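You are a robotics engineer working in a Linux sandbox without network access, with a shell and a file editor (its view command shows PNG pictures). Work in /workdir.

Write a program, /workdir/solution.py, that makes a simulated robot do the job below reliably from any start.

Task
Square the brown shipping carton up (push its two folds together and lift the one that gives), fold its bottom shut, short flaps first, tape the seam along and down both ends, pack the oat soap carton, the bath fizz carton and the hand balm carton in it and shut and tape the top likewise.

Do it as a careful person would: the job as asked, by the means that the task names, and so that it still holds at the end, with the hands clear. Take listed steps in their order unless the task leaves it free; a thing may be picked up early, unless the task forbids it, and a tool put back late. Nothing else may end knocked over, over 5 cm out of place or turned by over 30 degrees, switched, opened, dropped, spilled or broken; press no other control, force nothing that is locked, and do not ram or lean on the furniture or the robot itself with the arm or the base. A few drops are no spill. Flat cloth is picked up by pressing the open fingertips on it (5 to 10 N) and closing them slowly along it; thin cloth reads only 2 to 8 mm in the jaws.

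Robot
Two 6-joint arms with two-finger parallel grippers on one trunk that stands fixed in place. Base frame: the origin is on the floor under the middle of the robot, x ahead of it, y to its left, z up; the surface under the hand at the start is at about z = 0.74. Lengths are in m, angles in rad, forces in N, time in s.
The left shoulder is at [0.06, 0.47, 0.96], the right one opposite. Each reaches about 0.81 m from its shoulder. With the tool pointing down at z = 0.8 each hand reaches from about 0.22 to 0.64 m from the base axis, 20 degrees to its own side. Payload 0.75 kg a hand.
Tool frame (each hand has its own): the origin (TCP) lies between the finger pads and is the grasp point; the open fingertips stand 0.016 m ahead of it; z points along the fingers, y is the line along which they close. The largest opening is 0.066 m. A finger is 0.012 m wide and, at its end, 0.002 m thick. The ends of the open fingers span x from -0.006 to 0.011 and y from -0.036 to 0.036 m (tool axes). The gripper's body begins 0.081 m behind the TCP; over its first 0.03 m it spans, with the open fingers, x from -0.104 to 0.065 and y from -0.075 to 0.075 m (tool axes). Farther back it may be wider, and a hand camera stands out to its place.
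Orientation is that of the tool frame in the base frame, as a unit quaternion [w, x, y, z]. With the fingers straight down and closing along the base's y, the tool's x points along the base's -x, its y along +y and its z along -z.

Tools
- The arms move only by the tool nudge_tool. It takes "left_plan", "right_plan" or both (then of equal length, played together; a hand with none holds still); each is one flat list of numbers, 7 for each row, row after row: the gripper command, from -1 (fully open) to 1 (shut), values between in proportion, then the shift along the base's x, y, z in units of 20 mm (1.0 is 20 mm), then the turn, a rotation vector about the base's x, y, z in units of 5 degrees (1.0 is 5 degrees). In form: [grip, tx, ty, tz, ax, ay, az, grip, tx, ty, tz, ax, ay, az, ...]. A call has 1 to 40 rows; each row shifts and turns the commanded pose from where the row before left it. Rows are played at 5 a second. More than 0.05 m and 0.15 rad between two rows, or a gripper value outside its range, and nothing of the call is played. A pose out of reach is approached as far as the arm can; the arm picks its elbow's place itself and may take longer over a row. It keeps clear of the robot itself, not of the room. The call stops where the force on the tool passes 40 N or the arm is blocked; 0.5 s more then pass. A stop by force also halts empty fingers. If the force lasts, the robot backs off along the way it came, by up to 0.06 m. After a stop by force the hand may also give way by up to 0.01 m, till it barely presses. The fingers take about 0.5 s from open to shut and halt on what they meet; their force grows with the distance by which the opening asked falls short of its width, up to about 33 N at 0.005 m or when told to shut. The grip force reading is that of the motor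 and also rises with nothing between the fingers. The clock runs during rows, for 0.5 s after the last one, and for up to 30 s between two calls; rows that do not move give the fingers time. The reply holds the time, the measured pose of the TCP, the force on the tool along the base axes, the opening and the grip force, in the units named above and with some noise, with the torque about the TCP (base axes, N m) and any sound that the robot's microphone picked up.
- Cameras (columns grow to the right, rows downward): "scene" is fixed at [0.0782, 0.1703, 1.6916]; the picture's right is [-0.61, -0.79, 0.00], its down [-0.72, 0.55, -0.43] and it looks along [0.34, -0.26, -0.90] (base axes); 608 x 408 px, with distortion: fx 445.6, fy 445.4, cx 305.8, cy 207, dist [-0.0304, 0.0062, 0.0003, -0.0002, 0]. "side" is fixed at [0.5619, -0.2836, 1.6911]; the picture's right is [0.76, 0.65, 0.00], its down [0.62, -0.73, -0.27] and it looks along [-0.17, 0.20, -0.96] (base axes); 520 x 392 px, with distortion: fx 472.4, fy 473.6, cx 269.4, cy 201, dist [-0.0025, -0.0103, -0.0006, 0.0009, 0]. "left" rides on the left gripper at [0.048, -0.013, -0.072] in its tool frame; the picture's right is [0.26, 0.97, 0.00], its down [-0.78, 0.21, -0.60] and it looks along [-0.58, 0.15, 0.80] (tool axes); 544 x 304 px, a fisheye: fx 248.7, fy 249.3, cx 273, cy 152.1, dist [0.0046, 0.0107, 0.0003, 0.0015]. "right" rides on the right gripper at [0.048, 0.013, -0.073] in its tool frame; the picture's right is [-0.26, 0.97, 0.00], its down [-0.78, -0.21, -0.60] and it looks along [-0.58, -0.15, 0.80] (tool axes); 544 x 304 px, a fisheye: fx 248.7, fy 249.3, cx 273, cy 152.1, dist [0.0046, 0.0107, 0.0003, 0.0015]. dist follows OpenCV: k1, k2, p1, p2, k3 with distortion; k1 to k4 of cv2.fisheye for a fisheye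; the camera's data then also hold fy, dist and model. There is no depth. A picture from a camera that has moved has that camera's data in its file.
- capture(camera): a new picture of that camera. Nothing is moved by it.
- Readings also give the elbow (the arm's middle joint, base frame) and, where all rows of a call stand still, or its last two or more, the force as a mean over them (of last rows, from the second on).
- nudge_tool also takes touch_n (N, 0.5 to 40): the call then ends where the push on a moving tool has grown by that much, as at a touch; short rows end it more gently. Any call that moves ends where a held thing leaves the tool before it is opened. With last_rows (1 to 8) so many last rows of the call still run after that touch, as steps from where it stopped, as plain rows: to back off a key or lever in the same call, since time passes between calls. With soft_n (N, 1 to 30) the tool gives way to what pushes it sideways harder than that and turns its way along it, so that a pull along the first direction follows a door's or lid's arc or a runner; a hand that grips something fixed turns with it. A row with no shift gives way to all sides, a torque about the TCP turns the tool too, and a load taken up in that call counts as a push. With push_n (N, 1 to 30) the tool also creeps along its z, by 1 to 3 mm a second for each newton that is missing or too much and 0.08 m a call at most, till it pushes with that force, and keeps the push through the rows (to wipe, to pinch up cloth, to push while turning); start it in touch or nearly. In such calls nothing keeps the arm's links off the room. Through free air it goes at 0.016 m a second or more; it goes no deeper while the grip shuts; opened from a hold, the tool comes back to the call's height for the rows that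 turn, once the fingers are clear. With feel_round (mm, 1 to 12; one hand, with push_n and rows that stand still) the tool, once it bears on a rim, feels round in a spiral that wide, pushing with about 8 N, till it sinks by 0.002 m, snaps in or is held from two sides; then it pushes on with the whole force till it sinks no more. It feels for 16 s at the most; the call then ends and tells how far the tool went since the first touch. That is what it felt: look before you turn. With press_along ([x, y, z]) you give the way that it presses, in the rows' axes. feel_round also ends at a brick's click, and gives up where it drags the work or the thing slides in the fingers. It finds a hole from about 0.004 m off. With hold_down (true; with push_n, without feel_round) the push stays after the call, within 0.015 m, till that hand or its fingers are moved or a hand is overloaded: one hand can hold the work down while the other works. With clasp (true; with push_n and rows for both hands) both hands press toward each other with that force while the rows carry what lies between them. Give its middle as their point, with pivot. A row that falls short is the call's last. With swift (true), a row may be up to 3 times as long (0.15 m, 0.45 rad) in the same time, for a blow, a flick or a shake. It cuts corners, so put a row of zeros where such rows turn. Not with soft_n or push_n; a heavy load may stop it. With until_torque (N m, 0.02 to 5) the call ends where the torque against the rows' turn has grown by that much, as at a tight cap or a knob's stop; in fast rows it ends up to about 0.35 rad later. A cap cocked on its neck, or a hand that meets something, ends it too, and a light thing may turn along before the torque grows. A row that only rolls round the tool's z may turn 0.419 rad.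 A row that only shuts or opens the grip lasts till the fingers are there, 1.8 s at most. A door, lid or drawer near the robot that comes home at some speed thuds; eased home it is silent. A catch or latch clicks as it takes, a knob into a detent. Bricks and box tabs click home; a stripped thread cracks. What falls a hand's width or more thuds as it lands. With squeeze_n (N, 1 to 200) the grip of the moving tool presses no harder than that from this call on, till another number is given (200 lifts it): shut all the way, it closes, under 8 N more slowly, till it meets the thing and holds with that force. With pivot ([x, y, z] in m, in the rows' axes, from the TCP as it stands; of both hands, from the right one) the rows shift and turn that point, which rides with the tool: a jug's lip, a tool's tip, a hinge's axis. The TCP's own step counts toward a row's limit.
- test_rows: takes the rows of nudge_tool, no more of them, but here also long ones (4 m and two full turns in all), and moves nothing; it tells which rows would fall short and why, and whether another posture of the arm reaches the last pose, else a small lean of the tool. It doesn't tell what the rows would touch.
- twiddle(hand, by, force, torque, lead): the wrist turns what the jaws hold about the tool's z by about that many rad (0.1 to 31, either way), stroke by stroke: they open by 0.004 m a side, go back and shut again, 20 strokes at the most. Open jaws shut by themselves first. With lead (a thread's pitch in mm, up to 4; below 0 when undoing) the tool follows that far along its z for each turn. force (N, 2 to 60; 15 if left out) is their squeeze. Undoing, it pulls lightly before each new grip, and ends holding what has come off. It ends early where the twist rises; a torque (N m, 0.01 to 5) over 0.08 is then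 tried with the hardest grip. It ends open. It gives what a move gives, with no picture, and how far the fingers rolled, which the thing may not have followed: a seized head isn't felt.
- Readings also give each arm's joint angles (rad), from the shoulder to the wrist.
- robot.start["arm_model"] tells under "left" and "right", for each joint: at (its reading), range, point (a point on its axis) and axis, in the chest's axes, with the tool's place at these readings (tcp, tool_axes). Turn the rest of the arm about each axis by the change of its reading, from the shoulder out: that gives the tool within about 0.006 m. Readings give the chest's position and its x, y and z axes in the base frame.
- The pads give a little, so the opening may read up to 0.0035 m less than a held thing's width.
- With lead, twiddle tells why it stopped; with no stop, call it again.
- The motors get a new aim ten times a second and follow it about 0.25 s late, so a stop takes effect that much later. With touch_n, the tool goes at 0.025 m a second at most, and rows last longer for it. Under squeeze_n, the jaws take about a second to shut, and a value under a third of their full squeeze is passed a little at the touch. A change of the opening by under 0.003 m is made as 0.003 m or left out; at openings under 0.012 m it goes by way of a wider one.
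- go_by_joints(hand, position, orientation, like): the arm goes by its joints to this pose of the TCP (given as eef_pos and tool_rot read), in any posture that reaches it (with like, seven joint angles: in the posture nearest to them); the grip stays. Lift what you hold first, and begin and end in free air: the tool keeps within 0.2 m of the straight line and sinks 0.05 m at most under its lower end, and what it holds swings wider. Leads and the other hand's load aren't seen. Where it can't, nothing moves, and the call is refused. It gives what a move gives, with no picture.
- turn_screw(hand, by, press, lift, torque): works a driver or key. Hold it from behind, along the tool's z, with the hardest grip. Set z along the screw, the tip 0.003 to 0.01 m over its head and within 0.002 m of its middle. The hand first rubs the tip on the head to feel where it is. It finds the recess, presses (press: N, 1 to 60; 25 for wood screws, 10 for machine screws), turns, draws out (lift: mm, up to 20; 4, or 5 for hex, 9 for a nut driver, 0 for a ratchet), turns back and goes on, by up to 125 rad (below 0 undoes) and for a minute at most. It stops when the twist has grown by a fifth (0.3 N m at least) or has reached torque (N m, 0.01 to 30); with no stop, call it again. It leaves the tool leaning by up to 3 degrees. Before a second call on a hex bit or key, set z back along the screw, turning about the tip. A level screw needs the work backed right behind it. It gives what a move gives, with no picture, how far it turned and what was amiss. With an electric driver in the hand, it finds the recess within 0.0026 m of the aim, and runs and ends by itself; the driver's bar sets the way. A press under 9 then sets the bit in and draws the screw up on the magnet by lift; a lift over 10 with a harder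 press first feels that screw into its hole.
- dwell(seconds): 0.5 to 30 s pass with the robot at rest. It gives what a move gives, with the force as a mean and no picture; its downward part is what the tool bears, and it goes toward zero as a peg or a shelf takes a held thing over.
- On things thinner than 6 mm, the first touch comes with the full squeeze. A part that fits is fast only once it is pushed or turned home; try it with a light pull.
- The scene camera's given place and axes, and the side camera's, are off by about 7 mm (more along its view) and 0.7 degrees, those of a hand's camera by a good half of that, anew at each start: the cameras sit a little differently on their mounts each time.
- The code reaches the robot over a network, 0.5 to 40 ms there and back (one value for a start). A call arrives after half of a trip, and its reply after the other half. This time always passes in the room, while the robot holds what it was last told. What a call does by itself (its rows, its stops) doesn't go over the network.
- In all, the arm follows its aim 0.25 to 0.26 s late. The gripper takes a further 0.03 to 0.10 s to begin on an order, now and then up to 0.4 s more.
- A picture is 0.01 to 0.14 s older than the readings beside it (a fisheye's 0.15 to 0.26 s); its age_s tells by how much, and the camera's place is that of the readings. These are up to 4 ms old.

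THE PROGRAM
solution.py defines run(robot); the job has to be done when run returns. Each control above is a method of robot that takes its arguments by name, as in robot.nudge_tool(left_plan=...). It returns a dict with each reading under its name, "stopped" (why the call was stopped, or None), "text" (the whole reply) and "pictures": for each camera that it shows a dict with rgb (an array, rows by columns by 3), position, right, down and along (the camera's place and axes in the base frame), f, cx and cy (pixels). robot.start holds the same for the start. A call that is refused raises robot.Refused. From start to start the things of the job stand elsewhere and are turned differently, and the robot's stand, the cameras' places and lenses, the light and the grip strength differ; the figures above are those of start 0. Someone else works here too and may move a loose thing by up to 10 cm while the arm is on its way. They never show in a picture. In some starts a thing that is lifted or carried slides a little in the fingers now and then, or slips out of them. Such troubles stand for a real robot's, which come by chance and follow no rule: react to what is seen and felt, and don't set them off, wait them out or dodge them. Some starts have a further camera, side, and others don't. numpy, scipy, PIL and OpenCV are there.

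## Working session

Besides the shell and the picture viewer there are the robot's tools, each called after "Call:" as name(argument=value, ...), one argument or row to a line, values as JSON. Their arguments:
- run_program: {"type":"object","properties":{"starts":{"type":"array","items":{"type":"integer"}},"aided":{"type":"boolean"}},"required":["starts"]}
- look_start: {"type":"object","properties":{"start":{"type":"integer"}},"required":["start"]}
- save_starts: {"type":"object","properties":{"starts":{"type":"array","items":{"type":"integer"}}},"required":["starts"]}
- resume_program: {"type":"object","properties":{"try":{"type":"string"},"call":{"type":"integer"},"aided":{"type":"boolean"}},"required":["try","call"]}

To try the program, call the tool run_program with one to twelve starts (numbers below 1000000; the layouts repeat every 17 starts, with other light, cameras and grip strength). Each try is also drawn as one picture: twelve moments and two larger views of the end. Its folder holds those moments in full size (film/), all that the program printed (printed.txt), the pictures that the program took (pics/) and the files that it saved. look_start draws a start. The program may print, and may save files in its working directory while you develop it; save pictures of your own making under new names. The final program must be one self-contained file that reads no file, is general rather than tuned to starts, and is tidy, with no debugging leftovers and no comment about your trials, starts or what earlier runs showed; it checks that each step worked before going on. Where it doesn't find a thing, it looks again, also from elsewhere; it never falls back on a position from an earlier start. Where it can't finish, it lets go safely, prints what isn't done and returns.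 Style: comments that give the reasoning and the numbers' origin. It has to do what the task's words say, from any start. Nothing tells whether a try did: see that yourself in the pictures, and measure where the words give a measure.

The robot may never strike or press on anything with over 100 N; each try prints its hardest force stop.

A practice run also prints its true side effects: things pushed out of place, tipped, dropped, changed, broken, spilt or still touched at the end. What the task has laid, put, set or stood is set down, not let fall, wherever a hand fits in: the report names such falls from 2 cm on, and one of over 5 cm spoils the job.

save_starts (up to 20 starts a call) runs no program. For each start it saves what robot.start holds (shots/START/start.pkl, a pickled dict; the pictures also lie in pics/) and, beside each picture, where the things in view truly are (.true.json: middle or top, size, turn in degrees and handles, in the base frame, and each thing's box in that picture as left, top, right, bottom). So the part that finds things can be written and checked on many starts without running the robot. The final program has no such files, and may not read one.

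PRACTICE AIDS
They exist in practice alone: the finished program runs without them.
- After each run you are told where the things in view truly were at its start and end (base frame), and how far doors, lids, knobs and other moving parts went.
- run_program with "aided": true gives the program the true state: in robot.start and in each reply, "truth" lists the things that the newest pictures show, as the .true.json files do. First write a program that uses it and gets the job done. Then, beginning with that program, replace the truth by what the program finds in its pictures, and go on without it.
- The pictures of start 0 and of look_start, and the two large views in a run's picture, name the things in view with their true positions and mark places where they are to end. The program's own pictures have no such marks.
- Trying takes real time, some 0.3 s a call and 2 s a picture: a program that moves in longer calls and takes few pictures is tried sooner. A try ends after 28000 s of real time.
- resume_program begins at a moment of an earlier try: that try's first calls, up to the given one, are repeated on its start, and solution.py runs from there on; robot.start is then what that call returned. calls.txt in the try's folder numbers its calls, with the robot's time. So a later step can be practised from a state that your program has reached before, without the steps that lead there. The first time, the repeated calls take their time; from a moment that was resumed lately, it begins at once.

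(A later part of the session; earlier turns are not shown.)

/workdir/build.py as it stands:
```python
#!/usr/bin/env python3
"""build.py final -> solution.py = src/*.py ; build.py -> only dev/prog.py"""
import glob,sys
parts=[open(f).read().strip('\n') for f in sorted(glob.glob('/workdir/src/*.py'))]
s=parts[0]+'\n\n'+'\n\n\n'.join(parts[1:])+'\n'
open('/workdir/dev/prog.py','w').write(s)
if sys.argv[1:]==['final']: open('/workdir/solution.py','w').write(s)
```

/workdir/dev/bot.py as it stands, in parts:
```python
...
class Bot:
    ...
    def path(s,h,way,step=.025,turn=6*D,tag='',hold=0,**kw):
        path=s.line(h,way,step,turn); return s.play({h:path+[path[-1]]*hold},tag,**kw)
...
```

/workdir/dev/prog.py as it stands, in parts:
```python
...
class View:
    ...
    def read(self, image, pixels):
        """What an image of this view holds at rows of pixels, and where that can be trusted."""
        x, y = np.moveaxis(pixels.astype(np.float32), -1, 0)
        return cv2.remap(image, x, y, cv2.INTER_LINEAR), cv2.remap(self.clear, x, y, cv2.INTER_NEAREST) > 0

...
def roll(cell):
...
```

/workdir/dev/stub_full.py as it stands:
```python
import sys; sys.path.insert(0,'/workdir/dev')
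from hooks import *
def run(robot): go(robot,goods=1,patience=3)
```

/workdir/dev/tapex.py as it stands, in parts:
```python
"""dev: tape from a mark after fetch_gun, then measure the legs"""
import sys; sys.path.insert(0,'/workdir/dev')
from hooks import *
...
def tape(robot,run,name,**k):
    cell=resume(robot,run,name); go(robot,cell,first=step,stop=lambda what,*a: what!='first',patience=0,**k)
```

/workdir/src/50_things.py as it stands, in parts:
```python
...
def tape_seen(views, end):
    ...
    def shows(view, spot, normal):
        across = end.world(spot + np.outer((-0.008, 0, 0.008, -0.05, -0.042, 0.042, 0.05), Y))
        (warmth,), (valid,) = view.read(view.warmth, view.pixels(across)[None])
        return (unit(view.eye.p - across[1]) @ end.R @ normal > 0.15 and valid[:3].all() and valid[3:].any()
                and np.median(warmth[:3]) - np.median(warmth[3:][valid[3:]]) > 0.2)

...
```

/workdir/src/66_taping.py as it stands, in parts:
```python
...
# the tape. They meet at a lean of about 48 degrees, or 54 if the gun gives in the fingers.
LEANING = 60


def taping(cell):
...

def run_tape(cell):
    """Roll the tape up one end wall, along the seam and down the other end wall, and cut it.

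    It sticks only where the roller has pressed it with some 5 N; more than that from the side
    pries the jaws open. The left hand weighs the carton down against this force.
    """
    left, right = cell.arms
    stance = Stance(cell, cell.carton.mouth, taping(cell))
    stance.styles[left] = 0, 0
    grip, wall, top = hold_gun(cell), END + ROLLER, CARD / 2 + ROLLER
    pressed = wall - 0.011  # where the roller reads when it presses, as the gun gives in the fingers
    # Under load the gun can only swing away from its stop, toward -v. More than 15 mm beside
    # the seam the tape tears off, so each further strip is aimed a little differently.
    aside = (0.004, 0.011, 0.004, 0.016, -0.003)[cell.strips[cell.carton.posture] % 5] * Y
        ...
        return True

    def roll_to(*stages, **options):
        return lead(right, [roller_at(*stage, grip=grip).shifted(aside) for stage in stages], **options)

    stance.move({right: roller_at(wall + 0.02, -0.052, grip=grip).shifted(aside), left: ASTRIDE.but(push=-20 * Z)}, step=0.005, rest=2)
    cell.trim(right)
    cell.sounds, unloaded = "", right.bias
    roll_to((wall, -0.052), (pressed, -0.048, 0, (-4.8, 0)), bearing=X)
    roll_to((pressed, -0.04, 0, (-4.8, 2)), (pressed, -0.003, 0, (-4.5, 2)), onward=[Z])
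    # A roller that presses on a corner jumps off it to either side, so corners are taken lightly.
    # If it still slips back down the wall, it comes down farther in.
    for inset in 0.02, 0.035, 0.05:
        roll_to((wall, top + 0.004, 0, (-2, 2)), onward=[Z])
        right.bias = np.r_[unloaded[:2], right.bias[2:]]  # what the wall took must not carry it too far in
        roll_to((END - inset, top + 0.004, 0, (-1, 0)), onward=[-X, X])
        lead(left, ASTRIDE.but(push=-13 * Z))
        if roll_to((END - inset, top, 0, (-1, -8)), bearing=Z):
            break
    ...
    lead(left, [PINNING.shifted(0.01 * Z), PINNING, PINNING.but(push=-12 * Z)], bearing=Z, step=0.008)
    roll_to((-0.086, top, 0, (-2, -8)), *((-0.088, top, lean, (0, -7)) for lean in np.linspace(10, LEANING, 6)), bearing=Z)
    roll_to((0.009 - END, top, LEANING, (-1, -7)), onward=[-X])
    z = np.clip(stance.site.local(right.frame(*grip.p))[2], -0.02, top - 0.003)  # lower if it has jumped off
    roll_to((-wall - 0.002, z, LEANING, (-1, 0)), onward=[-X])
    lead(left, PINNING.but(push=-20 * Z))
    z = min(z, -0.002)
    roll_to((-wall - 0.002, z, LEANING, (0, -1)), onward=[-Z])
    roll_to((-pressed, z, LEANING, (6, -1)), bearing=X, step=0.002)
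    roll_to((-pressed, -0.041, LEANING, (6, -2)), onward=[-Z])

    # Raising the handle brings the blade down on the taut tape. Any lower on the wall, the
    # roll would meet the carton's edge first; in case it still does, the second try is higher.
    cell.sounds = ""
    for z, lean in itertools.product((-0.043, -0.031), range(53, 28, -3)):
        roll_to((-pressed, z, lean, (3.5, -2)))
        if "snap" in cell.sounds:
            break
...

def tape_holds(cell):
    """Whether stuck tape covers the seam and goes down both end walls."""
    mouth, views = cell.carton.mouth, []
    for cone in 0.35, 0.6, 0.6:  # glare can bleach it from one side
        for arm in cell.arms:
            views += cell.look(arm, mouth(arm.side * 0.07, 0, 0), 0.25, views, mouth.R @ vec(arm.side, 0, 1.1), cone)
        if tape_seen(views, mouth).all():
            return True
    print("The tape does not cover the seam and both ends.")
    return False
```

```bash
cd /workdir; cat src/20_arm.py
```

```text
# ======================================================================================
# The arms
# ======================================================================================

# Link lengths and joint ranges are those of robot.start["arm_model"]. The reading's third
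# joint is fixed at zero and left out. All poses in this program are of the fingertips.
UPPER_ARM = vec(0.0595, 0, 0.3)
FOREARM, WRIST_TO_TIP, TCP_TO_TIP = 0.3, 0.216, 0.016
CRANK = np.arctan2(UPPER_ARM[0], UPPER_ARM[2])
LOWEST = vec(-3.054, -1.815, CRANK + 10 * DEG, -3.054, -1.833, -3.054)  # elbow never straight
HIGHEST = vec(3.054, 1.222, 3.107, 3.054, 2.199, 3.054)
SWING = vec(0.5, 0.5, 0.4, 0.2, 0.2, 0.12)  # about how far the hand moves for each joint's radian
WIDEST = 0.066

# The joints act as springs with dry friction. STIFFNESS (N m per rad) is the force reading
# over the joints' lag; DRAG is the lag that is left after a move in free air.
STIFFNESS = vec(68, 220, 260, 54, 86, 13)
DRAG = vec(0.2, 0.5, 0.4, 0.1, 0.2, 0.1) * DEG
SAG = 8.0  # the arms also droop as if this weight hung from the wrist
# The weight of such an arm, lumped at elbow, wrist and fingertips, and the torque (N m) that
# the shoulder can just lift. A stretched arm with the tape gun in its hand exceeds that.
OWN_WEIGHT, STALL = vec(8.6, 8.2, 3.2), 10.1
NO_LOAD = np.zeros(3), 0.0
A_TOUCH = 13  # newtons: more than the force reading jumps in free air, when the friction changes sides

# The right gripper, measured in pictures, in mm from the fingertips along the tool's axes.
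# The left one is its mirror image.
GRIPPER = np.vstack([Block(vec(*low) / 1000, vec(*high) / 1000).skin() for low, high in (
    ((-35, -75, -118), (30, 75, -97)),     # finger rail
    ((30, 0, -114), (65, 28, -78)),        # hand camera
    ((-42, -25, -151), (20, 25, -116)),    # motor
    ((-122, -28, -154), (-40, 28, -114)),  # bracket with a second, larger camera
    ((-30, -36, -231), (30, 36, -151)))])  # wrist
# One finger: a chisel of 12 x 2 mm that swells to 56 x 26 mm over its first 54 mm.
FINGER = np.array([(side * (0.006 + 0.022 * swell), back * (0.002 + 0.024 * swell), -depth)
                   for depth in np.arange(0, 0.098, 0.009)
                   for swell in [min(1, depth / 0.054)]
                   for side in (-1, 0, 1) for back in (0, 1)])
SLEEVE = 0.028 * Rz(np.arange(8) * np.pi / 4) @ X  # a ring round the forearm

# Where the hand cameras nominally sit, in the same axes (from the cameras' own data).
MOUNT = {"left": Frame(vec(0.048, -0.013, -0.089), turned([-0.544, -0.419, 1.264])),
         "right": Frame(vec(0.048, 0.013, -0.089), turned([-0.448, -0.583, 1.760]))}


@dataclass(frozen=True)
class Aim:
    """What a hand is to do: fingertip place, tool axes, opening, and a force to exert."""

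    tip: np.ndarray
    R: np.ndarray
    gap: float = 0.0
    push: np.ndarray = field(default_factory=lambda: np.zeros(3))

    def but(self, **changes):
        return replace(self, **changes)

    def shifted(self, step):
        return replace(self, tip=self.tip + step)

    def toward(self, other, part):
        return Aim(self.tip + part * (other.tip - self.tip),
                   turned(part * turn_of(other.R @ self.R.T)) @ self.R,
                   self.gap + part * (other.gap - self.gap),
                   self.push + part * (other.push - self.push))

    def within(self, frame, swivel=0.0, spin=0.0):
        """This aim was given in `frame`; the same in the base frame. The hand may also be
        turned (degrees) about the upright through its tips, and about its own axis."""
        R = Rz(swivel * DEG) @ self.R @ Rz(spin * DEG) if swivel or spin else self.R
        return Aim(frame(*self.tip), frame.R @ R, self.gap, frame.R @ self.push)


class Arm:
    """One arm: its kinematics, its calibration, its last readings and its last order."""

    def __init__(self, name):
        self.name = name
        self.side = 1 if name == "right" else -1  # also the end of the carton that it works at
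        self.shoulder = vec(0.06, -0.47 * self.side, 0.96)
        # Six joint offsets, the camera's shift and turn on its mount, the base's shift.
        self.errors = np.zeros(15)
        self.slack = np.zeros(6)    # -1 to 1: which way each joint's friction last resisted
        self.bias = np.zeros(6)     # correction of place and turn, found by `Rig.trim`
        self.contact = np.zeros(3)  # the point that does the work, in the tool's axes
        self.load = NO_LOAD         # (middle in the tool's axes, weight) of a held thing
        self.held = None            # points on it, in the tool's axes
        self.cargo = None           # its name
        self.put_back = None        # a function that takes it back to where it lay
        self.aim = self.wanted = self.ordered = self.accepted = None
        self.angles = self.residue = self.force = self.gap = None

    # ---- kinematics

    def links(self, q, nominal=False):
        """Fingertip frame, then a point on each joint's axis and that axis."""
        shoulder = self.shoulder if nominal else self.shoulder + self.errors[12:]
        upper = Rz(self.side * q[0]) @ Ry(q[1])
        fore = upper @ Ry(q[2])
        rolled = fore @ Rz(self.side * q[3])
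        R = rolled @ Ry(q[4]) @ Rz(self.side * q[5])
        elbow = shoulder + upper @ UPPER_ARM
        wrist = elbow + FOREARM * fore[:, 2]
        points = np.array([shoulder, shoulder, elbow, elbow, wrist, wrist])
        axes = np.array([self.side * Z, upper[:, 1], upper[:, 1], self.side * fore[:, 2],
                         rolled[:, 1], self.side * R[:, 2]])
        return Frame(wrist + WRIST_TO_TIP * R[:, 2], R), points, axes

    def jacobian(self, q, point):
        _, points, axes = self.links(q)
        return np.vstack([np.cross(axes, point - points).T, axes.T])

    def solve(self, tip, R, bend=1):
        """Joint angles for one pose or many. `bend` is the sign of the wrist's bend."""
        x, y, z = np.moveaxis(tip - WRIST_TO_TIP * R[..., 2] - self.shoulder - self.errors[12:], -1, 0)
        upper, out = length(UPPER_ARM), np.hypot(x, y)
        cosine = (out ** 2 + z ** 2 - upper ** 2 - FOREARM ** 2) / (2 * upper * FOREARM)
        elbow = np.arccos(np.clip(cosine, -1, 1))
        waist = np.arctan2(y, x)
        lift = np.arctan2(out, z) - np.arctan2(FOREARM * np.sin(elbow), upper + FOREARM * np.cos(elbow))
        M = Ry(-lift - elbow) @ Rz(-waist) @ R
        return np.stack([self.side * waist, lift - CRANK, elbow + CRANK,
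                         self.side * np.arctan2(bend * M[..., 1, 2], bend * M[..., 0, 2]),
                         bend * np.arccos(np.clip(M[..., 2, 2], -1, 1)),
                         self.side * np.arctan2(bend * M[..., 2, 1], -bend * M[..., 2, 0])], -1)

    def room(self, q):
        """The least angle left to a joint's end, or to a straight wrist (which is singular)."""
        read = q - self.errors[:6]
        return min(np.min(read - LOWEST), np.min(HIGHEST - read), np.min(np.abs(read[..., 4])))

    def comfortable(self, q):
        """Whether a posture is fit to be chosen freely. A nearly straight elbow can snap through."""
        return self.room(q) > 5 * DEG and q[2] > CRANK + 35 * DEG

    def reserve(self, q, load):
        """The torque that the shoulder has left for lifting."""
        hand, points, axes = self.links(q)
        levers = np.vstack([points[2], points[4], hand.p, hand(*load[0])]) - points[0]
        return STALL - np.r_[OWN_WEIGHT, load[1]] @ np.cross(Z, levers) @ axes[1]

    def best_bend(self, aims):
        """The room along a path, and the bend that gives it. A joint that jumps has none.
        With 12 degrees of room, the present bend is kept."""
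        tips, turns = np.array([a.tip for a in aims]), np.array([a.R for a in aims])
        paths = {bend: self.solve(tips, turns, bend) for bend in (self.bend, -self.bend)}
        return max(((-1 if (np.abs(np.diff(q, axis=0)) > np.pi / 2).any() else self.room(q), bend) for bend, q in paths.items()),
                   key=lambda choice: min(choice[0], 12 * DEG))

    def shape(self, q, gap, held, bare=0.0):
        """Points on forearm, gripper and what it holds, without the fingers' first `bare` m."""
        hand, (_, _, elbow, _, wrist, _), axes = self.links(q)
        finger = FINGER[FINGER[:, 2] <= -bare] + gap / 2 * Y
        own = [GRIPPER * (1, self.side, 1), finger, finger * (1, -1, 1)]
        if held is not None:
            own.append(held)
        ring = SLEEVE @ axes_from(axes[3], axes[2]).T
        forearm = np.linspace(elbow, wrist, 12)[:, None] + ring
        return np.vstack([hand.world(np.vstack(own)), forearm.reshape(-1, 3)])

    def cloud(self):
        """The arm's present shape, ready for asking distances."""
        return cKDTree(self.shape(self.q, self.gap, self.held))

    # ---- readings

    def take(self, reply):
        self.angles = np.delete(reply[self.name + "_joint angles"], 2)
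        tcp = self.links(self.angles, nominal=True)[0](0, 0, -TCP_TO_TIP)
        self.residue = reply[self.name + "_eef_pos"] - tcp  # the place is read more finely
        self.force = np.array(reply[self.name + "_wrist_force"])
        self.gap = reply[self.name + "_width"]

    @property
    def q(self):
        return self.angles + self.errors[:6]

    @property
    def frame(self):
        hand = self.links(self.q)[0]
        return Frame(hand.p + self.residue, hand.R)

    @property
    def tip(self):
        return self.frame.p

    @property
    def bend(self):
        return 1 if self.wanted[4] >= 0 else -1

    @property
    def miss(self):
        """How far the working point and the tool's turn are from the aim."""
        place = Frame(self.aim.tip, self.aim.R)(*self.contact) - self.frame(*self.contact)
        return np.r_[place, turn_of(self.aim.R @ self.frame.R.T)]

    @property
    def busy(self):
        return self.aim.push.any()

    def accept_pose(self):
        """After a stop, the robot's order is the pose that the arm has reached."""
        self.aim = Aim(self.tip, self.frame.R, self.aim.gap if self.aim else min(self.gap, WIDEST))
        self.wanted, self.ordered = self.q, self.links(self.angles, nominal=True)[0]
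        self.bias, self.slack = np.zeros(6), np.zeros(6)
        self.accepted = self.aim, self.wanted, self.ordered, self.slack

    def forget_held(self):
        self.contact, self.load = np.zeros(3), NO_LOAD
        self.held = self.cargo = self.put_back = None

    # ---- orders

    def order(self, aim, bend=None):
        """The joint angles and the pose to ask for, so that the true hand does `aim`."""
        R = turned(self.bias[3:]) @ aim.R
        tip = aim.tip + self.bias[:3] + (aim.R - R) @ self.contact
        q = min((self.solve(tip, R, b) for b in ([bend] if bend else [1, -1])),
                key=lambda option: np.abs(option - self.wanted).sum())
        # A force comes from winding the joints' springs up by its torque. The robot takes a
        # lag of 0.13 rad for a blocked arm.
        forces = (self.contact, aim.push), (-WRIST_TO_TIP * Z, SAG * Z), (self.load[0], self.load[1] * Z)
        torque = sum(force @ self.jacobian(q, tip + R @ point)[:3] for point, force in forces)
        q = q + np.clip(torque / STIFFNESS, -0.105, 0.105)
        # Friction changes sides within the first quarter of a degree of a joint's move.
        self.slack = np.clip(self.slack + (q - self.wanted) / (0.25 * DEG), -1, 1)
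        self.aim, self.wanted = aim, q
        angles = q - self.errors[:6] + self.slack * DRAG
        self.ordered = self.links(angles, nominal=True)[0]
        return angles, self.ordered


def listed(way):
    return way if isinstance(way, list) else [way]


def tcp_of(frame):
    return frame(0, 0, -TCP_TO_TIP)


def parked(arm):
    """High up and out at the side, where a hand is in nobody's way; and the wrist's bend there."""
    return Aim(vec(0.3, -0.45 * arm.side, 1.03), DOWN, arm.aim.gap), 1


class Rig:
    """Both arms, and the blocks that they have to keep clear of."""

    def __init__(self, robot):
        self.robot = robot
        self.left, self.right = self.arms = Arm("left"), Arm("right")
        self.sounds = ""
        self.random = np.random.default_rng(0)
        # The robot's platform overhangs the table, 0.1 m higher, up to x = 0.183.
        self.things = {"table": [Block((0, -1, 0.5), (1.2, 1, TABLE))],
                       "platform": [Block((-0.25, -0.65, 0.77), (0.186, 0.65, 0.842))]}
        for arm in self.arms:
            arm.take(robot.start)
            arm.accept_pose()

    def blocks(self, *without):
        return [b for name, blocks in self.things.items() if name not in without for b in blocks]

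    def other(self, arm):
        return self.left if arm is self.right else self.right

    def call(self, control, **arguments):
        """Use one of the robot's controls, and keep the arms' orders in step with the robot's."""
        try:
            reply = getattr(self.robot, control)(**arguments)
        except self.robot.Refused as why:
            for arm in self.arms:
                arm.aim, arm.wanted, arm.ordered, arm.slack = arm.accepted
            raise Refusal(f"the robot refused a move: {why}") from None
        self.sounds += "".join(line for line in reply["text"].split("\n") if "heard" in line)
        if "left_eef_pos" not in reply:
            return reply
        for arm in self.arms:
            arm.take(reply)
            aim, bias = arm.aim, arm.bias
            if reply["stopped"] or f"{arm.name} hand out of reach" in reply["text"]:
                arm.accept_pose()
            if arm.name + "_plan" not in arguments and arguments.get("hand") != arm.name:
                arm.aim, arm.bias = aim, bias  # a bystander takes its aim up again
            arm.accepted = arm.aim, arm.wanted, arm.ordered, arm.slack
        for arm in self.arms:
            # Nothing that is carried is under 19 mm thick.
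            if arm.held is not None and (arm.gap < 0.012 or f"({arm.name} hand): the held thing" in (reply["stopped"] or "")):
                name, points = arm.cargo, arm.frame.world(arm.held)
                self.things[name] = [Block(vec(*points.min(0)[:2], TABLE), vec(*points.max(0)[:2], TABLE + 0.06))]
                arm.forget_held()
                raise Trouble(f"the {name} slipped out of the {arm.name} hand")
        return reply

    def move(self, ways, step=0.02, turn=5 * DEG, rest=1, **options):
        """Lead one hand or both through aims, {arm: aim or list of aims}, in straight lines.

        A row takes 0.2 s, so `step` and `turn` set the speed; `rest` rows stand still at the end.
        """
        ways = {arm: [arm.aim] + listed(way) for arm, way in ways.items()}
        rows = []
        for legs in zip(*(zip(way, way[1:]) for way in ways.values())):
            count = 1 + int(max(max(length(b.tip - a.tip) / step, length(turn_of(b.R @ a.R.T)) / turn,
                                    length(b.push - a.push) / 3) for a, b in legs) - 1e-6)
            rows += [[a.toward(b, (k + 1) / count) for a, b in legs] for k in range(count)]
        rows += rows[-1:] * rest
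        while rows:
            plans, sent = {arm: [] for arm in ways}, []
            while rows and len(sent) < 34:  # a call takes 40 rows at the most
                sent += self.add_row(plans, rows[0]) * [rows.pop(0)]
            stopped = self.call("nudge_tool", **{a.name + "_plan": p for a, p in plans.items()}, **options)["stopped"]
            if stopped:
                for arm in self.arms:
                    if arm.busy:  # the stop has taken its force off as well
                        self.move({arm: arm.aim}, rest=0)
                # The robot also stops when a flap that was only pinched leaves the fingers.
                if "held thing" not in stopped:
                    raise Trouble(stopped)
                row = re.search(r"row (\d+)", stopped)
                rows[:0] = sent[int(row[1]):] if row else []

    @staticmethod
    def add_row(plans, aims):
        """Add a row for each hand, in nudge_tool's units. Returns into how many it had to be cut."""
        steps = []
        for arm, aim in zip(plans, aims):
            before = arm.ordered
            after = arm.order(aim)[1]
            steps.append((tcp_of(after) - tcp_of(before), turn_of(after.R @ before.R.T)))
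        count = 1 + int(max(max(length(shift) / 0.045, length(turn) / 0.14) for shift, turn in steps))
        for plan, aim, (shift, turn) in zip(plans.values(), aims, steps):
            grip = np.clip(1 - 2 * aim.gap / WIDEST, -1, 1)
            plan += [float(n) for n in (grip, *shift / count / 0.02, *turn / count / (5 * DEG))] * count
        return count

    def trim(self, *arms, tries=2, within=0.0015, only=None, at_most=0.025):
        """Correct the orders by what the hands still miss; `only` along one direction or two."""
        for _ in range(tries):
            todo = []
            for arm in arms:
                miss = arm.miss if only is None else np.r_[np.atleast_2d(only) @ arm.miss[:3] @ np.atleast_2d(only), 0, 0, 0]
                if length(miss[:3]) > at_most:
                    raise Trouble(f"something holds the {arm.name} hand back")
                if length(miss[:3]) > within or length(miss[3:]) > 1 * DEG:
                    arm.bias = arm.bias + miss
                    todo.append(arm)
            if not todo:
                return
            self.move({arm: arm.aim for arm in todo}, rest=2)

    def bear(self, arm, normal, tries=3):
        """In contact the surface decides where the tips are. Move the order along its normal
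        to there, so that the hand presses with just the force of its aim."""
        for _ in range(tries):
            if abs(arm.miss[:3] @ normal) > 0.012:
                raise Trouble(f"the {arm.name} hand does not bear on what it should")
            beyond = -(arm.miss + arm.bias)[:3] @ normal
            if abs(beyond) > 0.0007:
                arm.bias = arm.bias + np.r_[beyond * normal, 0, 0, 0]
                self.move({arm: arm.aim}, rest=2)

    def grip(self, arm, gap, **options):
        self.move({arm: arm.aim.but(gap=gap)}, rest=2, **options)

    # ---- moves through free air

    def travel(self, goals):
        """Take hands to aims, {arm: (aim, bend)}, by their joints and round whatever is in the way.

        The hand with the easier way goes first. If there is none, a free hand makes room.
        """
        waiting, refusals = dict(goals), 0
        free = [arm for arm in self.arms if not arm.busy]
        while waiting:
            routes = ((arm, self.route(arm, *goal, attempts, straight=not refusals))
                      for attempts in (0, 40, 400) for arm, goal in waiting.items())
            arm, route = next(((arm, route) for arm, route in routes if route), (None, None))
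            if route:
                try:
                    self.follow(arm, route, waiting[arm][0].gap)
                    del waiting[arm]
                except Refusal:
                    refusals += 1
                    if refusals > 3:
                        raise
            else:
                arm = next((arm for arm in free if self.other(arm) in waiting), None)
                route = arm and self.route(arm, *parked(arm), 400)
                if not route:
                    raise Trouble("the hands find no free way")
                self.follow(arm, route, arm.aim.gap)
            free = [other for other in free if other is not arm]

    def park(self, *arms):
        self.travel({arm: parked(arm) for arm in arms})

    def follow(self, arm, route, gap):
        if abs(gap - arm.aim.gap) > 0.002:
            self.move({arm: arm.aim.but(gap=gap)}, rest=0)
        arm.bias = np.zeros(6)
        for start, end in zip(route, route[1:]):
            # Short legs keep go_by_joints on the line in joint space that was checked.
            stops = np.linspace(start, end, 2 + int(np.max(np.abs(end - start) / vec(45, 45, 45, 100, 70, 120) / DEG)))
            for here, there in zip(stops, stops[1:]):
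                aims = [Aim(hand.p, hand.R, gap) for hand in (arm.links(q)[0] for q in np.linspace(here, there, 9)[1:])]
                # Rows can go the same way, only not through a straight wrist. They are gentler
                # with a heavy load, and they help out where go_by_joints wants more room than it needs.
                if here[4] * there[4] < 0:
                    self.go_by_joints(arm, aims[-1], np.sign(there[4]))
                elif arm.load[1]:
                    self.move({arm: aims}, step=0.025, turn=7 * DEG, rest=0)
                else:
                    try:
                        self.go_by_joints(arm, aims[-1], np.sign(there[4]))
                    except Refusal:
                        self.move({arm: aims}, step=0.03, turn=7 * DEG)

    def go_by_joints(self, arm, aim, bend):
        angles, ordered = arm.order(aim, bend)
        stopped = self.call("go_by_joints", hand=arm.name, position=tcp_of(ordered).tolist(),
                            orientation=np.roll(Rotation.from_matrix(ordered.R).as_quat(), 1).tolist(),
                            like=np.insert(angles, 2, 0).tolist())["stopped"]
        if stopped:
            raise Trouble(stopped)

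    def route(self, arm, aim, bend, attempts, straight=True):
        """Joint angles from here to an aim: straight if that is free, else over random stations."""
        blocks, neighbour = self.blocks(), self.other(arm).cloud()

        def margins(q):
            # As shares of what is wanted: 25 mm from things, 45 mm from the other arm, 0.5 N m.
            points = arm.shape(q, aim.gap, arm.held)
            return vec(clearance(points, blocks) / 0.025, neighbour.query(points, distance_upper_bound=0.06)[0].min() / 0.045,
                       arm.reserve(q, arm.load) / 0.5)

        start, goal = arm.solve(arm.aim.tip, arm.aim.R, arm.bend), arm.solve(aim.tip, aim.R, bend)
        if arm.room(goal) <= 0 or margins(goal)[1] < 0.33:
            return None
        ends = [(q, margins(q) - 0.12) for q in (start, goal)]

        def passable(a, b):
            # Near an end that has less than the whole margins itself, less will do.
            line = np.linspace(a, b, 3 + int(np.abs(b - a) @ SWING / 0.025))
            return all((margins(q) >= np.min([np.ones(3)] + [own + 1.2 * np.abs(q - end).max() for end, own in ends], 0)).all()
                       for q in self.random.permutation(line))

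        def station(near, scatter):
            hand = arm.links(near)[0]
            inward = (arm.shoulder - hand.p) * (1, 1, 0) * self.random.uniform(0, 0.3) * (arm.reserve(near, arm.load) < 1.5)
            q = arm.solve(hand.p + inward + self.random.uniform(0.03, 0.2) * Z, hand.R, np.sign(near[4]))
            return q + scatter * self.random.normal(size=6) * vec(0.3, 0.2, 0.2, 0.4, 0.3, 0.4)

        if straight and passable(start, goal):
            return [start, goal]
        trees = [[start]], [[goal]]
        for attempt in range(attempts):
            grown, facing = trees[attempt % 2], trees[1 - attempt % 2]
            branch = grown[self.random.integers(len(grown))]
            q = station(branch[-1], min(1.5, attempt / 40))
            x, _, z = arm.links(q)[0].p  # only over the table is the room known
            if len(branch) < 3 and x > 0.14 and z < 1.35 and arm.comfortable(q) and passable(branch[-1], q):
                grown.append(branch + [q])
                for match in sorted(facing, key=len)[:8]:
                    if passable(q, match[-1]):
                        return (branch + [q] + match[::-1])[::1 if attempt % 2 == 0 else -1]
        return None
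```

```bash
cd /workdir/dev; cat ed.py; cat > /tmp/e1.py <<'EOF'
import sys; sys.path.insert(0,'/workdir/dev')
p='/workdir/src/66_taping.py'; s=open(p).read()
old='''    roll_to((wall, -0.052), (pressed, -0.048, 0, (-4.8, 0)), bearing=X)
    roll_to((pressed, -0.04, 0, (-4.8, 2)), (pressed, -0.003, 0, (-4.5, 2)), onward=[Z])
'''
new='''    for force in STICKING, STICKING + 1.2:
        roll_to((wall, -0.052), (pressed, -0.048, 0, (-force, 0)), bearing=X)
        roll_to((pressed, -0.04, 0, (-force, 2)), (pressed, -0.003, 0, (0.3 - force, 2)), onward=[Z])
        if "rip" in cell.sounds or force > STICKING:
            break
        # No tape has come off the roll, so its end did not stick: once more from below, and harder.
        right.bias = unloaded
        roll_to((wall + 0.015, -0.003), (wall + 0.015, -0.052))
'''
assert old in s; s=s.replace(old,new)
s=s.replace("(-pressed, z, LEANING, (6, -1))","(-pressed, z, LEANING, (STICKING + 0.8, -1))").replace("(-pressed, -0.041, LEANING, (6, -2))","(-pressed, -0.041, LEANING, (STICKING + 0.8, -2))")
old='''LEANING = 60
'''
new='''LEANING = 60
STICKING = 4.8  # newtons on the roller that make the tape stick; much more from the side pries the jaws open
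'''
assert old in s; s=s.replace(old,new)
old='''    It sticks only where the roller has pressed it with some 5 N; more than that from the side
    pries the jaws open. The left hand weighs the carton down against this force.
'''
new='''    It sticks only where the roller has pressed it, and is then heard to rip off the roll.
    The left hand weighs the carton down against the roller's force.
'''
assert old in s; s=s.replace(old,new)
open(p,'w').write(s)
p='/workdir/src/50_things.py'; s=open(p).read()
s=s.replace("@ end.R @ normal > 0.15 and valid","@ end.R @ normal > 0.25 and valid")
open(p,'w').write(s)
EOF
python3 /tmp/e1.py; cd ..; ./build.py; cat > solution.py <<'EOF'
import sys; sys.path.insert(0,'/workdir/dev')
from tapex import *
def run(robot):
    prog.STICKING=2.0
    tape(robot,'097_start132','287')
EOF
cat dev/hooks.py
```

```text
def sub(path,old,new,n=1):
    path='/workdir/src/'+path if not path.startswith('/') else path
    s=open(path).read(); assert s.count(old)>=1,(path,old); assert n!=1 or s.count(old)==1,(path,old,s.count(old)); open(path,'w').write(s.replace(old,new))
def between(path,a,b,new):
    """replace from the start of a up to the start of b"""
    path='/workdir/src/'+path if not path.startswith('/') else path
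    s=open(path).read(); assert s.count(a)==1,(a,s.count(a)); i=s.index(a); j=s.index(b,i) if b else len(s); open(path,'w').write(s[:i]+new+s[j:])
"""dev only: logging, saved views, marks"""
import prog,pickle,time,os,traceback,sys
from prog import *
np.set_printoptions(precision=4,suppress=True,linewidth=200)
S=dict(n=0,truth={},fresh=set(),t=0,views=0)
LOG=open('log.txt','a')
def log(*a): print(*a,file=LOG); LOG.flush()
def f(v,n=0): return '['+' '.join(f'{a:.{n}f}' for a in np.atleast_1d(v))+']'
def state(a): return f"{a.name[0]}{f(a.tip,3)} e{f(-a.miss[:3]*1e3)}{f(turn_of(a.frame.R@a.aim.R.T)/DEG)} F{f(a.force)} w{a.gap*1e3:.0f}"
def who():
    fr=sys._getframe(2)
    while fr.f_code.co_name in('move','_split','call','travel','follow','roll_to','trim','grip','park','__init__','<lambda>','<genexpr>','<listcomp>') and fr.f_back: fr=fr.f_back
    return f'{fr.f_code.co_name}:{fr.f_lineno}'
def carton():
    o=[]
    for k,t in sorted(S['truth'].items()):
        if k not in S['fresh']: continue
        if k=='C': o.append(f"C{t['centre']} y{t['yaw']:.0f} t{t['tilt']:.0f}")
        elif not k.startswith('C') and ('gun' in k or S.get('goods')) and 'board' not in k: o.append(f"{k[:4]}{t['centre']} y{t.get('yaw',0):.0f} t{t.get('tilt',0):.0f}")
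        elif k.startswith('C ') and 'now' in t: o.append(k.split()[1][:1]+k.split()[2][0].upper()+f"{t['now']:.0f}")
    return ' '.join(o)
_call=Rig.call
def call(s,control,**k):
    w=who()
    try: r=_call(s,control,**k)
    except Trouble as e: log('REFUSED',w,e); raise
    S['n']+=1; S['t']=r.get('time',S['t']); S['fresh']=set()
    for t in r.get('truth') or []: n=t['name'].replace('brown shipping carton','C').strip(); S['truth'][n]=t; S['fresh'].add(n)
    arms=[a for a in s.arms if a.name+'_plan' in k or k.get('hand')==a.name]
    extra=[l for l in r['text'].split('\n') if not l.startswith(('left_','right_','chest','time','left joints','right joints','stop'))] if control!='capture' else [carton()]
    log(f"#{S['n']} {control[:2]} {w} t{S['t']:.0f}",' | '.join(state(a) for a in arms),r.get('stopped') or '',*extra)
    if control=='nudge_tool' and S.get('watch') and any(w.startswith(x) for x in S['watch']):
        p=_call(s,'capture',camera='scene'); S['n']+=1; cv2.imwrite(f"s{S['n']:04d}.png",p['pictures']['scene']['rgb'][...,::-1]); S['fresh']=set()
        for t in p.get('truth') or []: n=t['name'].replace('brown shipping carton','C').strip(); S['truth'][n]=t; S['fresh'].add(n)
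        T=truth_site(S['truth'],s.carton.posture); M=s.carton.mouth; R=s.right; g=S['truth'].get('red tape gun')
        log(f"      {S['n']} C",f(s.carton.frame.local(T.p)[:2]*1e3),f"{wrapped(T.yaw-M.yaw,np.pi)/DEG:.0f} t{S['truth']['C']['tilt']:.0f}",*[x for x in carton().split() if x[:2] in ('lW','bT','fT','lT','rT')],'R',f(M.local(R.frame(*R.contact))*1e3),f(R.force@M.R),'L',f(M.local(s.left.tip)*1e3),f(s.left.force@M.R),
            *(['gun err',f((g['centre']-(R.frame@gun_grip(*s.hanging))(-.1448,.0503,0))@M.R*1e3),f((g['handles'][0]-(R.frame@gun_grip(*s.hanging))(-.238,.033,0))@M.R*1e3)] if R.held is not None and g else []))
    return r
Rig.call=call
Rig.__getstate__=lambda s:{k:v for k,v in s.__dict__.items() if k!='robot'}
_init=View.__init__
def init(s,rig,arm,*a,**k):
    _init(s,rig,arm,*a,**k); s.truth={n:S['truth'][n] for n in S['fresh']}; s.n=S['n']; s.lag=(arm.q-arm.wanted,arm.slack.copy()); s.miss=arm.tip-arm.aim.tip
    pickle.dump(s,open(f"v{S['n']:04d}_{arm.name}.pkl",'wb'))
View.__init__=init
def peek(rig,cam='scene'):
    r=rig.call('capture',camera=cam); cv2.imwrite(f"s{S['n']:04d}.png",r['pictures'][cam]['rgb'][...,::-1])
def mark(name,obj): log(f"MARK {name} call {S['n']}"); pickle.dump((obj,{k:v for k,v in S.items() if k in('n','truth','fresh','t')}),open(f'mark_{name}.pk','wb'))
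def unmark(path):
    obj,s=pickle.load(open(path,'rb')); S.update(s); return obj
import glob,contextlib
def resume(robot,run,name):
    """the mark of that run whose joint readings match robot.start"""
    best=None
    for p in glob.glob(f'/workdir/runs/{run}*/mark_{name}.pk'):
        c,s=pickle.load(open(p,'rb'))
        d=sum(np.abs(np.delete(robot.start[a.name+'_joint angles'],2)-a.angles).sum() for a in c.arms)
        if best is None or d<best[0]: best=(d,c,s,p)
    d,c,s,p=best; S.update(s); c.robot=robot; log('resume',p,round(d,4)); assert d<.05
    c.things['platform']=Rig(robot).things['platform']
    return modern(c)
def modern(c):
    if hasattr(c,'arms') and not hasattr(c,'strips'): c.strips=Counter()
    for a in getattr(c,'arms',()):
        a.load=a.load or NO_LOAD; a.accepted=a.aim,a.wanted,a.ordered,a.slack
    return c
@contextlib.contextmanager
def guard(cell):
    try: yield
    except Trouble as e: log('TROUBLE',e); print('TROUBLE',e)
_fc=prog.find_carton
def truth_site(T,posture):
    t=T.get('C')
    if not t: return None
    F=on_table(*t['centre'][:2],t['yaw']*DEG)
    return F if posture in('flat','lying') else F@Frame((.077 if posture=='bottom up' else -.077)*Y,np.eye(3))
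def find_carton(views,expected,*a,**k):
    t=time.time(); r=_fc(views,expected,*a,**k); c=r[0]; T=truth_site(S['truth'],c.posture)
    log(f"   find {c.posture} n{len(views)} {a} found {r[1]:.2f} at {f(c.frame.p[:2]*1e3)} {c.frame.yaw/DEG:.1f} off {f(expected.frame.local(c.frame.p)[:2]*1e3)} {wrapped(c.frame.yaw-expected.frame.yaw)/DEG:.1f}",f"truth {f(T.local(c.frame.p)[:2]*1e3)} {wrapped(c.frame.yaw-T.yaw,np.pi)/DEG:.1f}" if T else '',f'h{r[2]*1e3:.1f} skew {c.skew/DEG:.1f} flaps {f(c.flaps/DEG)} {time.time()-t:.1f}s'); return r
prog.find_carton=find_carton
_fit=prog.fit_carton
def fit_carton(views,guess,spread):
    r=_fit(views,guess,spread); c=r[0]
    if spread<.005:
        T=truth_site(S['truth'],c.posture)
        log(f"   confirm {c.posture} found {r[1]:.2f} off {f(guess.frame.local(c.frame.p)[:2]*1e3,1)} {wrapped(c.frame.yaw-guess.frame.yaw)/DEG:.1f}",f"truth {f(T.local(c.frame.p)[:2]*1e3)} {wrapped(c.frame.yaw-T.yaw,np.pi)/DEG:.1f}" if T else '')
    return r
prog.fit_carton=fit_carton
_hg=prog.hold_gun
def hold_gun(cell):
    try: return _hg(cell)
    finally: log('   grip',f(np.r_[cell.hanging[0],np.array(cell.hanging[1:])*1e3],1))
prog.hold_gun=hold_gun

_st=prog.still_there
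def still_there(view,frame,shape,name):
    try: r=_st(view,frame,shape,name)
    except Trouble:
        n,fd,_=fit(lambda *n:(frame@Frame(vec(*n[:3]),Rz(n[3]))).world(shape),np.zeros(4),(.003,.003,.001,DEG),tones([view]),(12,8,5,3)); log('   NOT there',name,f(n*1e3,1),round(fd,2)); raise
    t=S['truth'].get(name); log('   there',name[:4],f(frame.local(r.p)*1e3,1),f"{wrapped(r.yaw-frame.yaw)/DEG:.1f}",*(['truth',f((r.p-t['centre'])*1e3),f"{wrapped(r.yaw-t['yaw']*DEG,np.pi)/DEG:.1f}"] if t else [])); return r
prog.still_there=still_there
T0=time.time()
def _print(*a): log('PRINT',*a); print(f"[#{S['n']} t{S['t']:.0f}]",*a)
def attempt(what,step,cell):
    name=getattr(step,'__name__','pack'); log('STEP',what,name,f'wall {time.time()-T0:.0f}s')
    if S.get('stop') and S['stop'](what,name,cell): mark('stop',cell); raise SystemExit
    try: step(cell); ok=True
    except Trouble as e: _print(f'Trouble while {what}: {e}'); ok=False; S['troubles']=S.get('troubles',0)+1
    except Exception: log(traceback.format_exc()); print(traceback.format_exc()[-400:]); mark('bug',cell); raise SystemExit
    peek(cell); mark(f"{S['n']}",cell)
    if S.get('troubles',0)>S.get('patience',4): raise SystemExit
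    return ok
prog.attempt=attempt
def go(robot,cell=None,first=None,**k):
    """the job, from the start or from a mark; first = a step to do before"""
    S['troubles']=0; S.update(k); prog.print=_print
    def once(r,C=prog.Cell): prog.Cell=C; return cell
    try:
        if first and not attempt('first',first,cell): attempt('first',recover,cell)
        if cell: prog.Cell=once
        prog.run(robot)
    except SystemExit: print('stopped at',S['n'])
    print(f"calls {S['n']} t {S['t']:.0f} wall {time.time()-T0:.0f}")
for _n in ('tuck','fold','fetch_gun','run_tape'):
    def _w(cell,_f=getattr(prog,_n),_n=_n): _f(cell); log('DID',_n); mark(f"{S['n']}",cell)
    setattr(prog,_n,_w)
_sm=Stance.move
def _split(s,ways,**k):
    n=max(len(listed(w)) for w in ways.values())
    if not S.get('split') or n<2 or not any(sys._getframe(i).f_code.co_name in S['split'] for i in (2,3)): return _sm(s,ways,**k)
    for i in range(n): _sm(s,{a:listed(w)[i] for a,w in ways.items()},**{**k,'rest':k.get('rest',1) if i==n-1 else 0})
Stance.move=_split
```

```bash
cd /workdir; cat > solution.py <<'EOF'
import sys; sys.path.insert(0,'/workdir/dev')
from tapex import *
def run(robot):
    s=open('/workdir/src/66_taping.py').read(); s=s[s.index('def run_tape'):s.index('def tape_holds')]
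    s=s.replace('for force in STICKING, STICKING + 1.2','for force in 1.2, STICKING + 1.2')
    exec(s,prog.__dict__)
    tape(robot,'097_start132','287')
EOF
grep -n "MARK\|DID\|PRINT" runs/097_start132/log.txt | head -30
```

```text
72:MARK 69 call 69
134:MARK 125 call 125
198:MARK 183 call 183
255:DID tuck
256:MARK 234 call 234
293:DID fold
294:MARK 268 call 268
316:DID fetch_gun
317:MARK 287 call 287
359:DID run_tape
360:MARK 327 call 327
394:MARK 359 call 359
404:MARK 367 call 367
497:MARK 450 call 450
554:MARK 501 call 501
604:MARK 545 call 545
610:MARK 549 call 549
644:MARK 579 call 579
689:MARK 618 call 618
695:MARK 622 call 622
728:MARK 651 call 651
771:MARK 688 call 688
777:MARK 692 call 692
836:DID tuck
837:MARK 745 call 745
873:DID fold
874:MARK 778 call 778
896:DID fetch_gun
897:MARK 797 call 797
937:DID run_tape
```

Call:
resume_program(
  try="097_start132",
  call=287,
  aided=true,
)

```text
start 132: the program ran to its end; ended at 579 s after 96 calls; force stops 0; side effects: none; picture: runs/105_start132/film.png
truly, at the start (base frame, m): brown shipping carton middle [0.47, -0.106, 0.742], turned -104.0 degrees; oat soap carton middle [0.352, 0.143, 0.764], turned -63.0 degrees; brown shipping carton inside top [0.427, -0.095, 0.818], turned -104.0 degrees; bath fizz carton middle [0.432, 0.166, 0.768], turned -63.0 degrees; hand balm carton middle [0.501, 0.207, 0.765], turned -63.0 degrees; brown shipping carton front bottom flap middle [0.384, -0.084, 0.742], turned to 0.0 degrees (shut 90.0, open 0.0); brown shipping carton left bottom flap middle [0.397, -0.051, 0.748], turned to 0.0 degrees (shut 90.0, open 0.0); brown shipping carton back bottom flap middle [0.347, -0.229, 0.751], turned to 0.0 degrees (shut 90.0, open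 0.0); brown shipping carton left wall middle [0.479, -0.072, 0.748], turned to 2.0 degrees (shut 90.0, open 0.0); brown shipping carton right bottom flap middle [0.342, -0.264, 0.744], turned to -0.0 degrees (shut 90.0, open 0.0); brown shipping carton back wall middle [0.433, -0.251, 0.751], turned to 178.0 degrees (shut 90.0, open 0.0); green work board middle [0.427, 0.17, 0.744], turned -63.0 degrees; brown shipping carton left top flap middle [0.561, -0.093, 0.748], turned to 0.0 degrees (shut 90.0, open 0.0); brown shipping carton front top flap middle [0.556, -0.128, 0.742], turned to 0.0 degrees (shut 90.0, open 0.0); brown shipping carton back top flap middle [0.519, -0.273, 0.751], turned to 0.0 degrees (shut 90.0, open 0.0); carton leaflet middle [0.725, -0.082, 0.873], turned -92.0 degrees
truly, at the end (base frame, m): brown shipping carton middle [0.32, -0.215, 0.866], turned -32.0 degrees; oat soap carton middle [0.352, 0.143, 0.764], turned -63.0 degrees; brown shipping carton inside top [0.361, -0.15, 0.911], turned -32.0 degrees; bath fizz carton middle [0.432, 0.166, 0.768], turned -63.0 degrees; hand balm carton middle [0.501, 0.207, 0.765], turned -63.0 degrees; brown shipping carton left bottom flap middle [0.3, -0.113, 0.912], turned to 91.1 degrees (shut 90.0, open 0.0); brown shipping carton right bottom flap middle [0.427, -0.189, 0.913], turned to 90.7 degrees (shut 90.0, open 0.0); brown shipping carton left wall middle [0.269, -0.092, 0.866], turned to 87.8 degrees (shut 90.0, open 0.0); brown shipping carton right wall middle [0.458, -0.211, 0.866], turned to 87.8 degrees (shut 90.0, open 0.0); brown shipping carton front bottom flap middle [0.341, -0.182, 0.917], turned to 90.3 degrees (shut 90.0, open 0.0); brown shipping carton back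 bottom flap middle [0.386, -0.12, 0.917], turned to 90.3 degrees (shut 90.0, open 0.0); brown shipping carton left top flap middle [0.269, -0.092, 0.782], turned to 0.0 degrees (shut 90.0, open 0.0); brown shipping carton right top flap middle [0.458, -0.211, 0.782], turned to -0.0 degrees (shut 90.0, open 0.0); brown shipping carton back wall middle [0.407, -0.088, 0.866], turned to 92.2 degrees (shut 90.0, open 0.0); brown shipping carton back top flap middle [0.406, -0.088, 0.778], turned to 0.6 degrees (shut 90.0, open 0.0); brown shipping carton front top flap middle [0.321, -0.214, 0.778], turned to 1.0 degrees (shut 90.0, open 0.0)
truly, parts that move: brown shipping carton front bottom flap turns from 90 (shut) to 0 (open) degrees: 0 at the start, 0 to 90.4 on the way, 90.3 at the end; brown shipping carton left bottom flap turns from 90 (shut) to 0 (open) degrees: 0 at the start, 0 to 159.5 on the way, 91.1 at the end; brown shipping carton back bottom flap turns from 90 (shut) to 0 (open) degrees: 0 at the start, 0 to 90.4 on the way, 90.3 at the end; brown shipping carton left wall turns from 90 (shut) to 0 (open) degrees: 2 at the start, 2 to 135 on the way, 87.8 at the end; brown shipping carton right bottom flap turns from 90 (shut) to 0 (open) degrees: -0 at the start, -0 to 155.7 on the way, 90.7 at the end; brown shipping carton back wall turns from 90 (shut) to 0 (open) degrees: 178 at the start, 45 to 178 on the way, 92.2 at the end; brown shipping carton left top flap turns from 90 (shut) to 0 (open) degrees: 0 at the start, 0 to 0 on the way, 0 at the end; brown shipping carton front top flap turns from 90 (shut) to 0 (open) degrees: 0 at the start, -0.2 to 5.2 on the way, 1 at the end
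grip after [51.6 -2.3 1.9 -5.0]
moved [-0 1] [0]
near ############################.................... c0.66 v376
far  ############################.................... c0.70 v372
stopped at 383
calls 383 t 579 wall 625
```

```bash
cd /workdir; grep -n "lead\|grip\|run_tape" runs/105_start132/log.txt | cut -c1-230 | head -20
```

```text
5:#290 nu run_tape:8 t411 r[0.509 -0.404 1.042] e[-0 1 1][-0 -0 -0] F[-3 0 -5] w22 
6:#291 nu run_tape:8 t413 r[0.537 -0.250 1.074] e[-1 4 2][0 -0 0] F[-4 -0 -6] w22 
9:   grip [51.4 4.7 0.7 -2.8]
10:#294 nu run_tape:38 t417 l[0.333 -0.132 0.925] e[5 3 6][0 0 1] F[-1 1 25] w66 | r[0.521 -0.239 1.042] e[-0 0 -3][-0 0 0] F[4 1 -4] w22 
11:#295 nu run_tape:39 t418 r[0.519 -0.239 1.045] e[-0 1 -0][0 0 0] F[3 2 -4] w22 
12:#296 nu lead:22 t420 r[0.498 -0.229 1.051] e[8 -9 1][-1 -1 0] F[6 1 -3] w22 
14:#298 nu lead:22 t424 r[0.502 -0.229 1.097] e[9 -5 3][0 -0 -0] F[1 0 -6] w22 
15:#299 nu lead:22 t428 r[0.515 -0.240 1.052] e[3 -3 6][0 -1 -0] F[0 0 -3] w22 
16:#300 nu lead:22 t431 r[0.491 -0.221 1.051] e[-3 1 2][0 0 1] F[8 -2 -4] w22  heard: rip
18:#302 nu lead:22 t435 r[0.488 -0.219 1.098] e[-4 5 4][0 -0 1] F[5 -3 -6] w23  heard: rip
19:#303 nu lead:22 t437 r[0.492 -0.223 1.123] e[-12 11 9][1 0 -0] F[-3 -1 -6] w22  heard: rip
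20:#304 nu lead:22 t439 r[0.474 -0.209 1.116] e[-4 4 1][1 0 -0] F[4 2 -3] w22 
21:#305 nu lead:25 t440 r[0.477 -0.214 1.121] e[2 -1 6][1 -0 -0] F[-4 -1 -6] w22 
22:#306 nu lead:22 t442 l[0.333 -0.132 0.925] e[5 3 6][0 0 1] F[-2 3 12] w66 
23:#307 nu lead:22 t443 r[0.478 -0.215 1.111] e[1 -5 1][-0 0 0] F[-0 -1 6] w22 
25:#309 nu lead:22 t447 r[0.435 -0.186 1.111] e[-2 0 0][0 1 -0] F[3 0 5] w22  heard: rip, rip
26:#310 nu lead:22 t450 l[0.331 -0.134 0.959] e[3 1 0][1 0 0] F[2 -2 -2] w66 
27:#311 nu lead:22 t453 l[0.420 -0.049 0.978] e[1 3 1][0 -0 0] F[-3 3 -2] w49 
28:#312 nu lead:22 t458 r[0.357 -0.136 1.111] e[-3 1 -0][1 1 -0] F[2 1 5] w22  heard: rip, rip, rip
29:#313 nu lead:22 t462 l[0.392 -0.120 0.927] e[-2 -2 8][-1 -0 0] F[-1 2 20] w49 
```

```bash
cd /workdir; ./build.py; cp dev/stub_full.py solution.py
```

```text
(no output)
```

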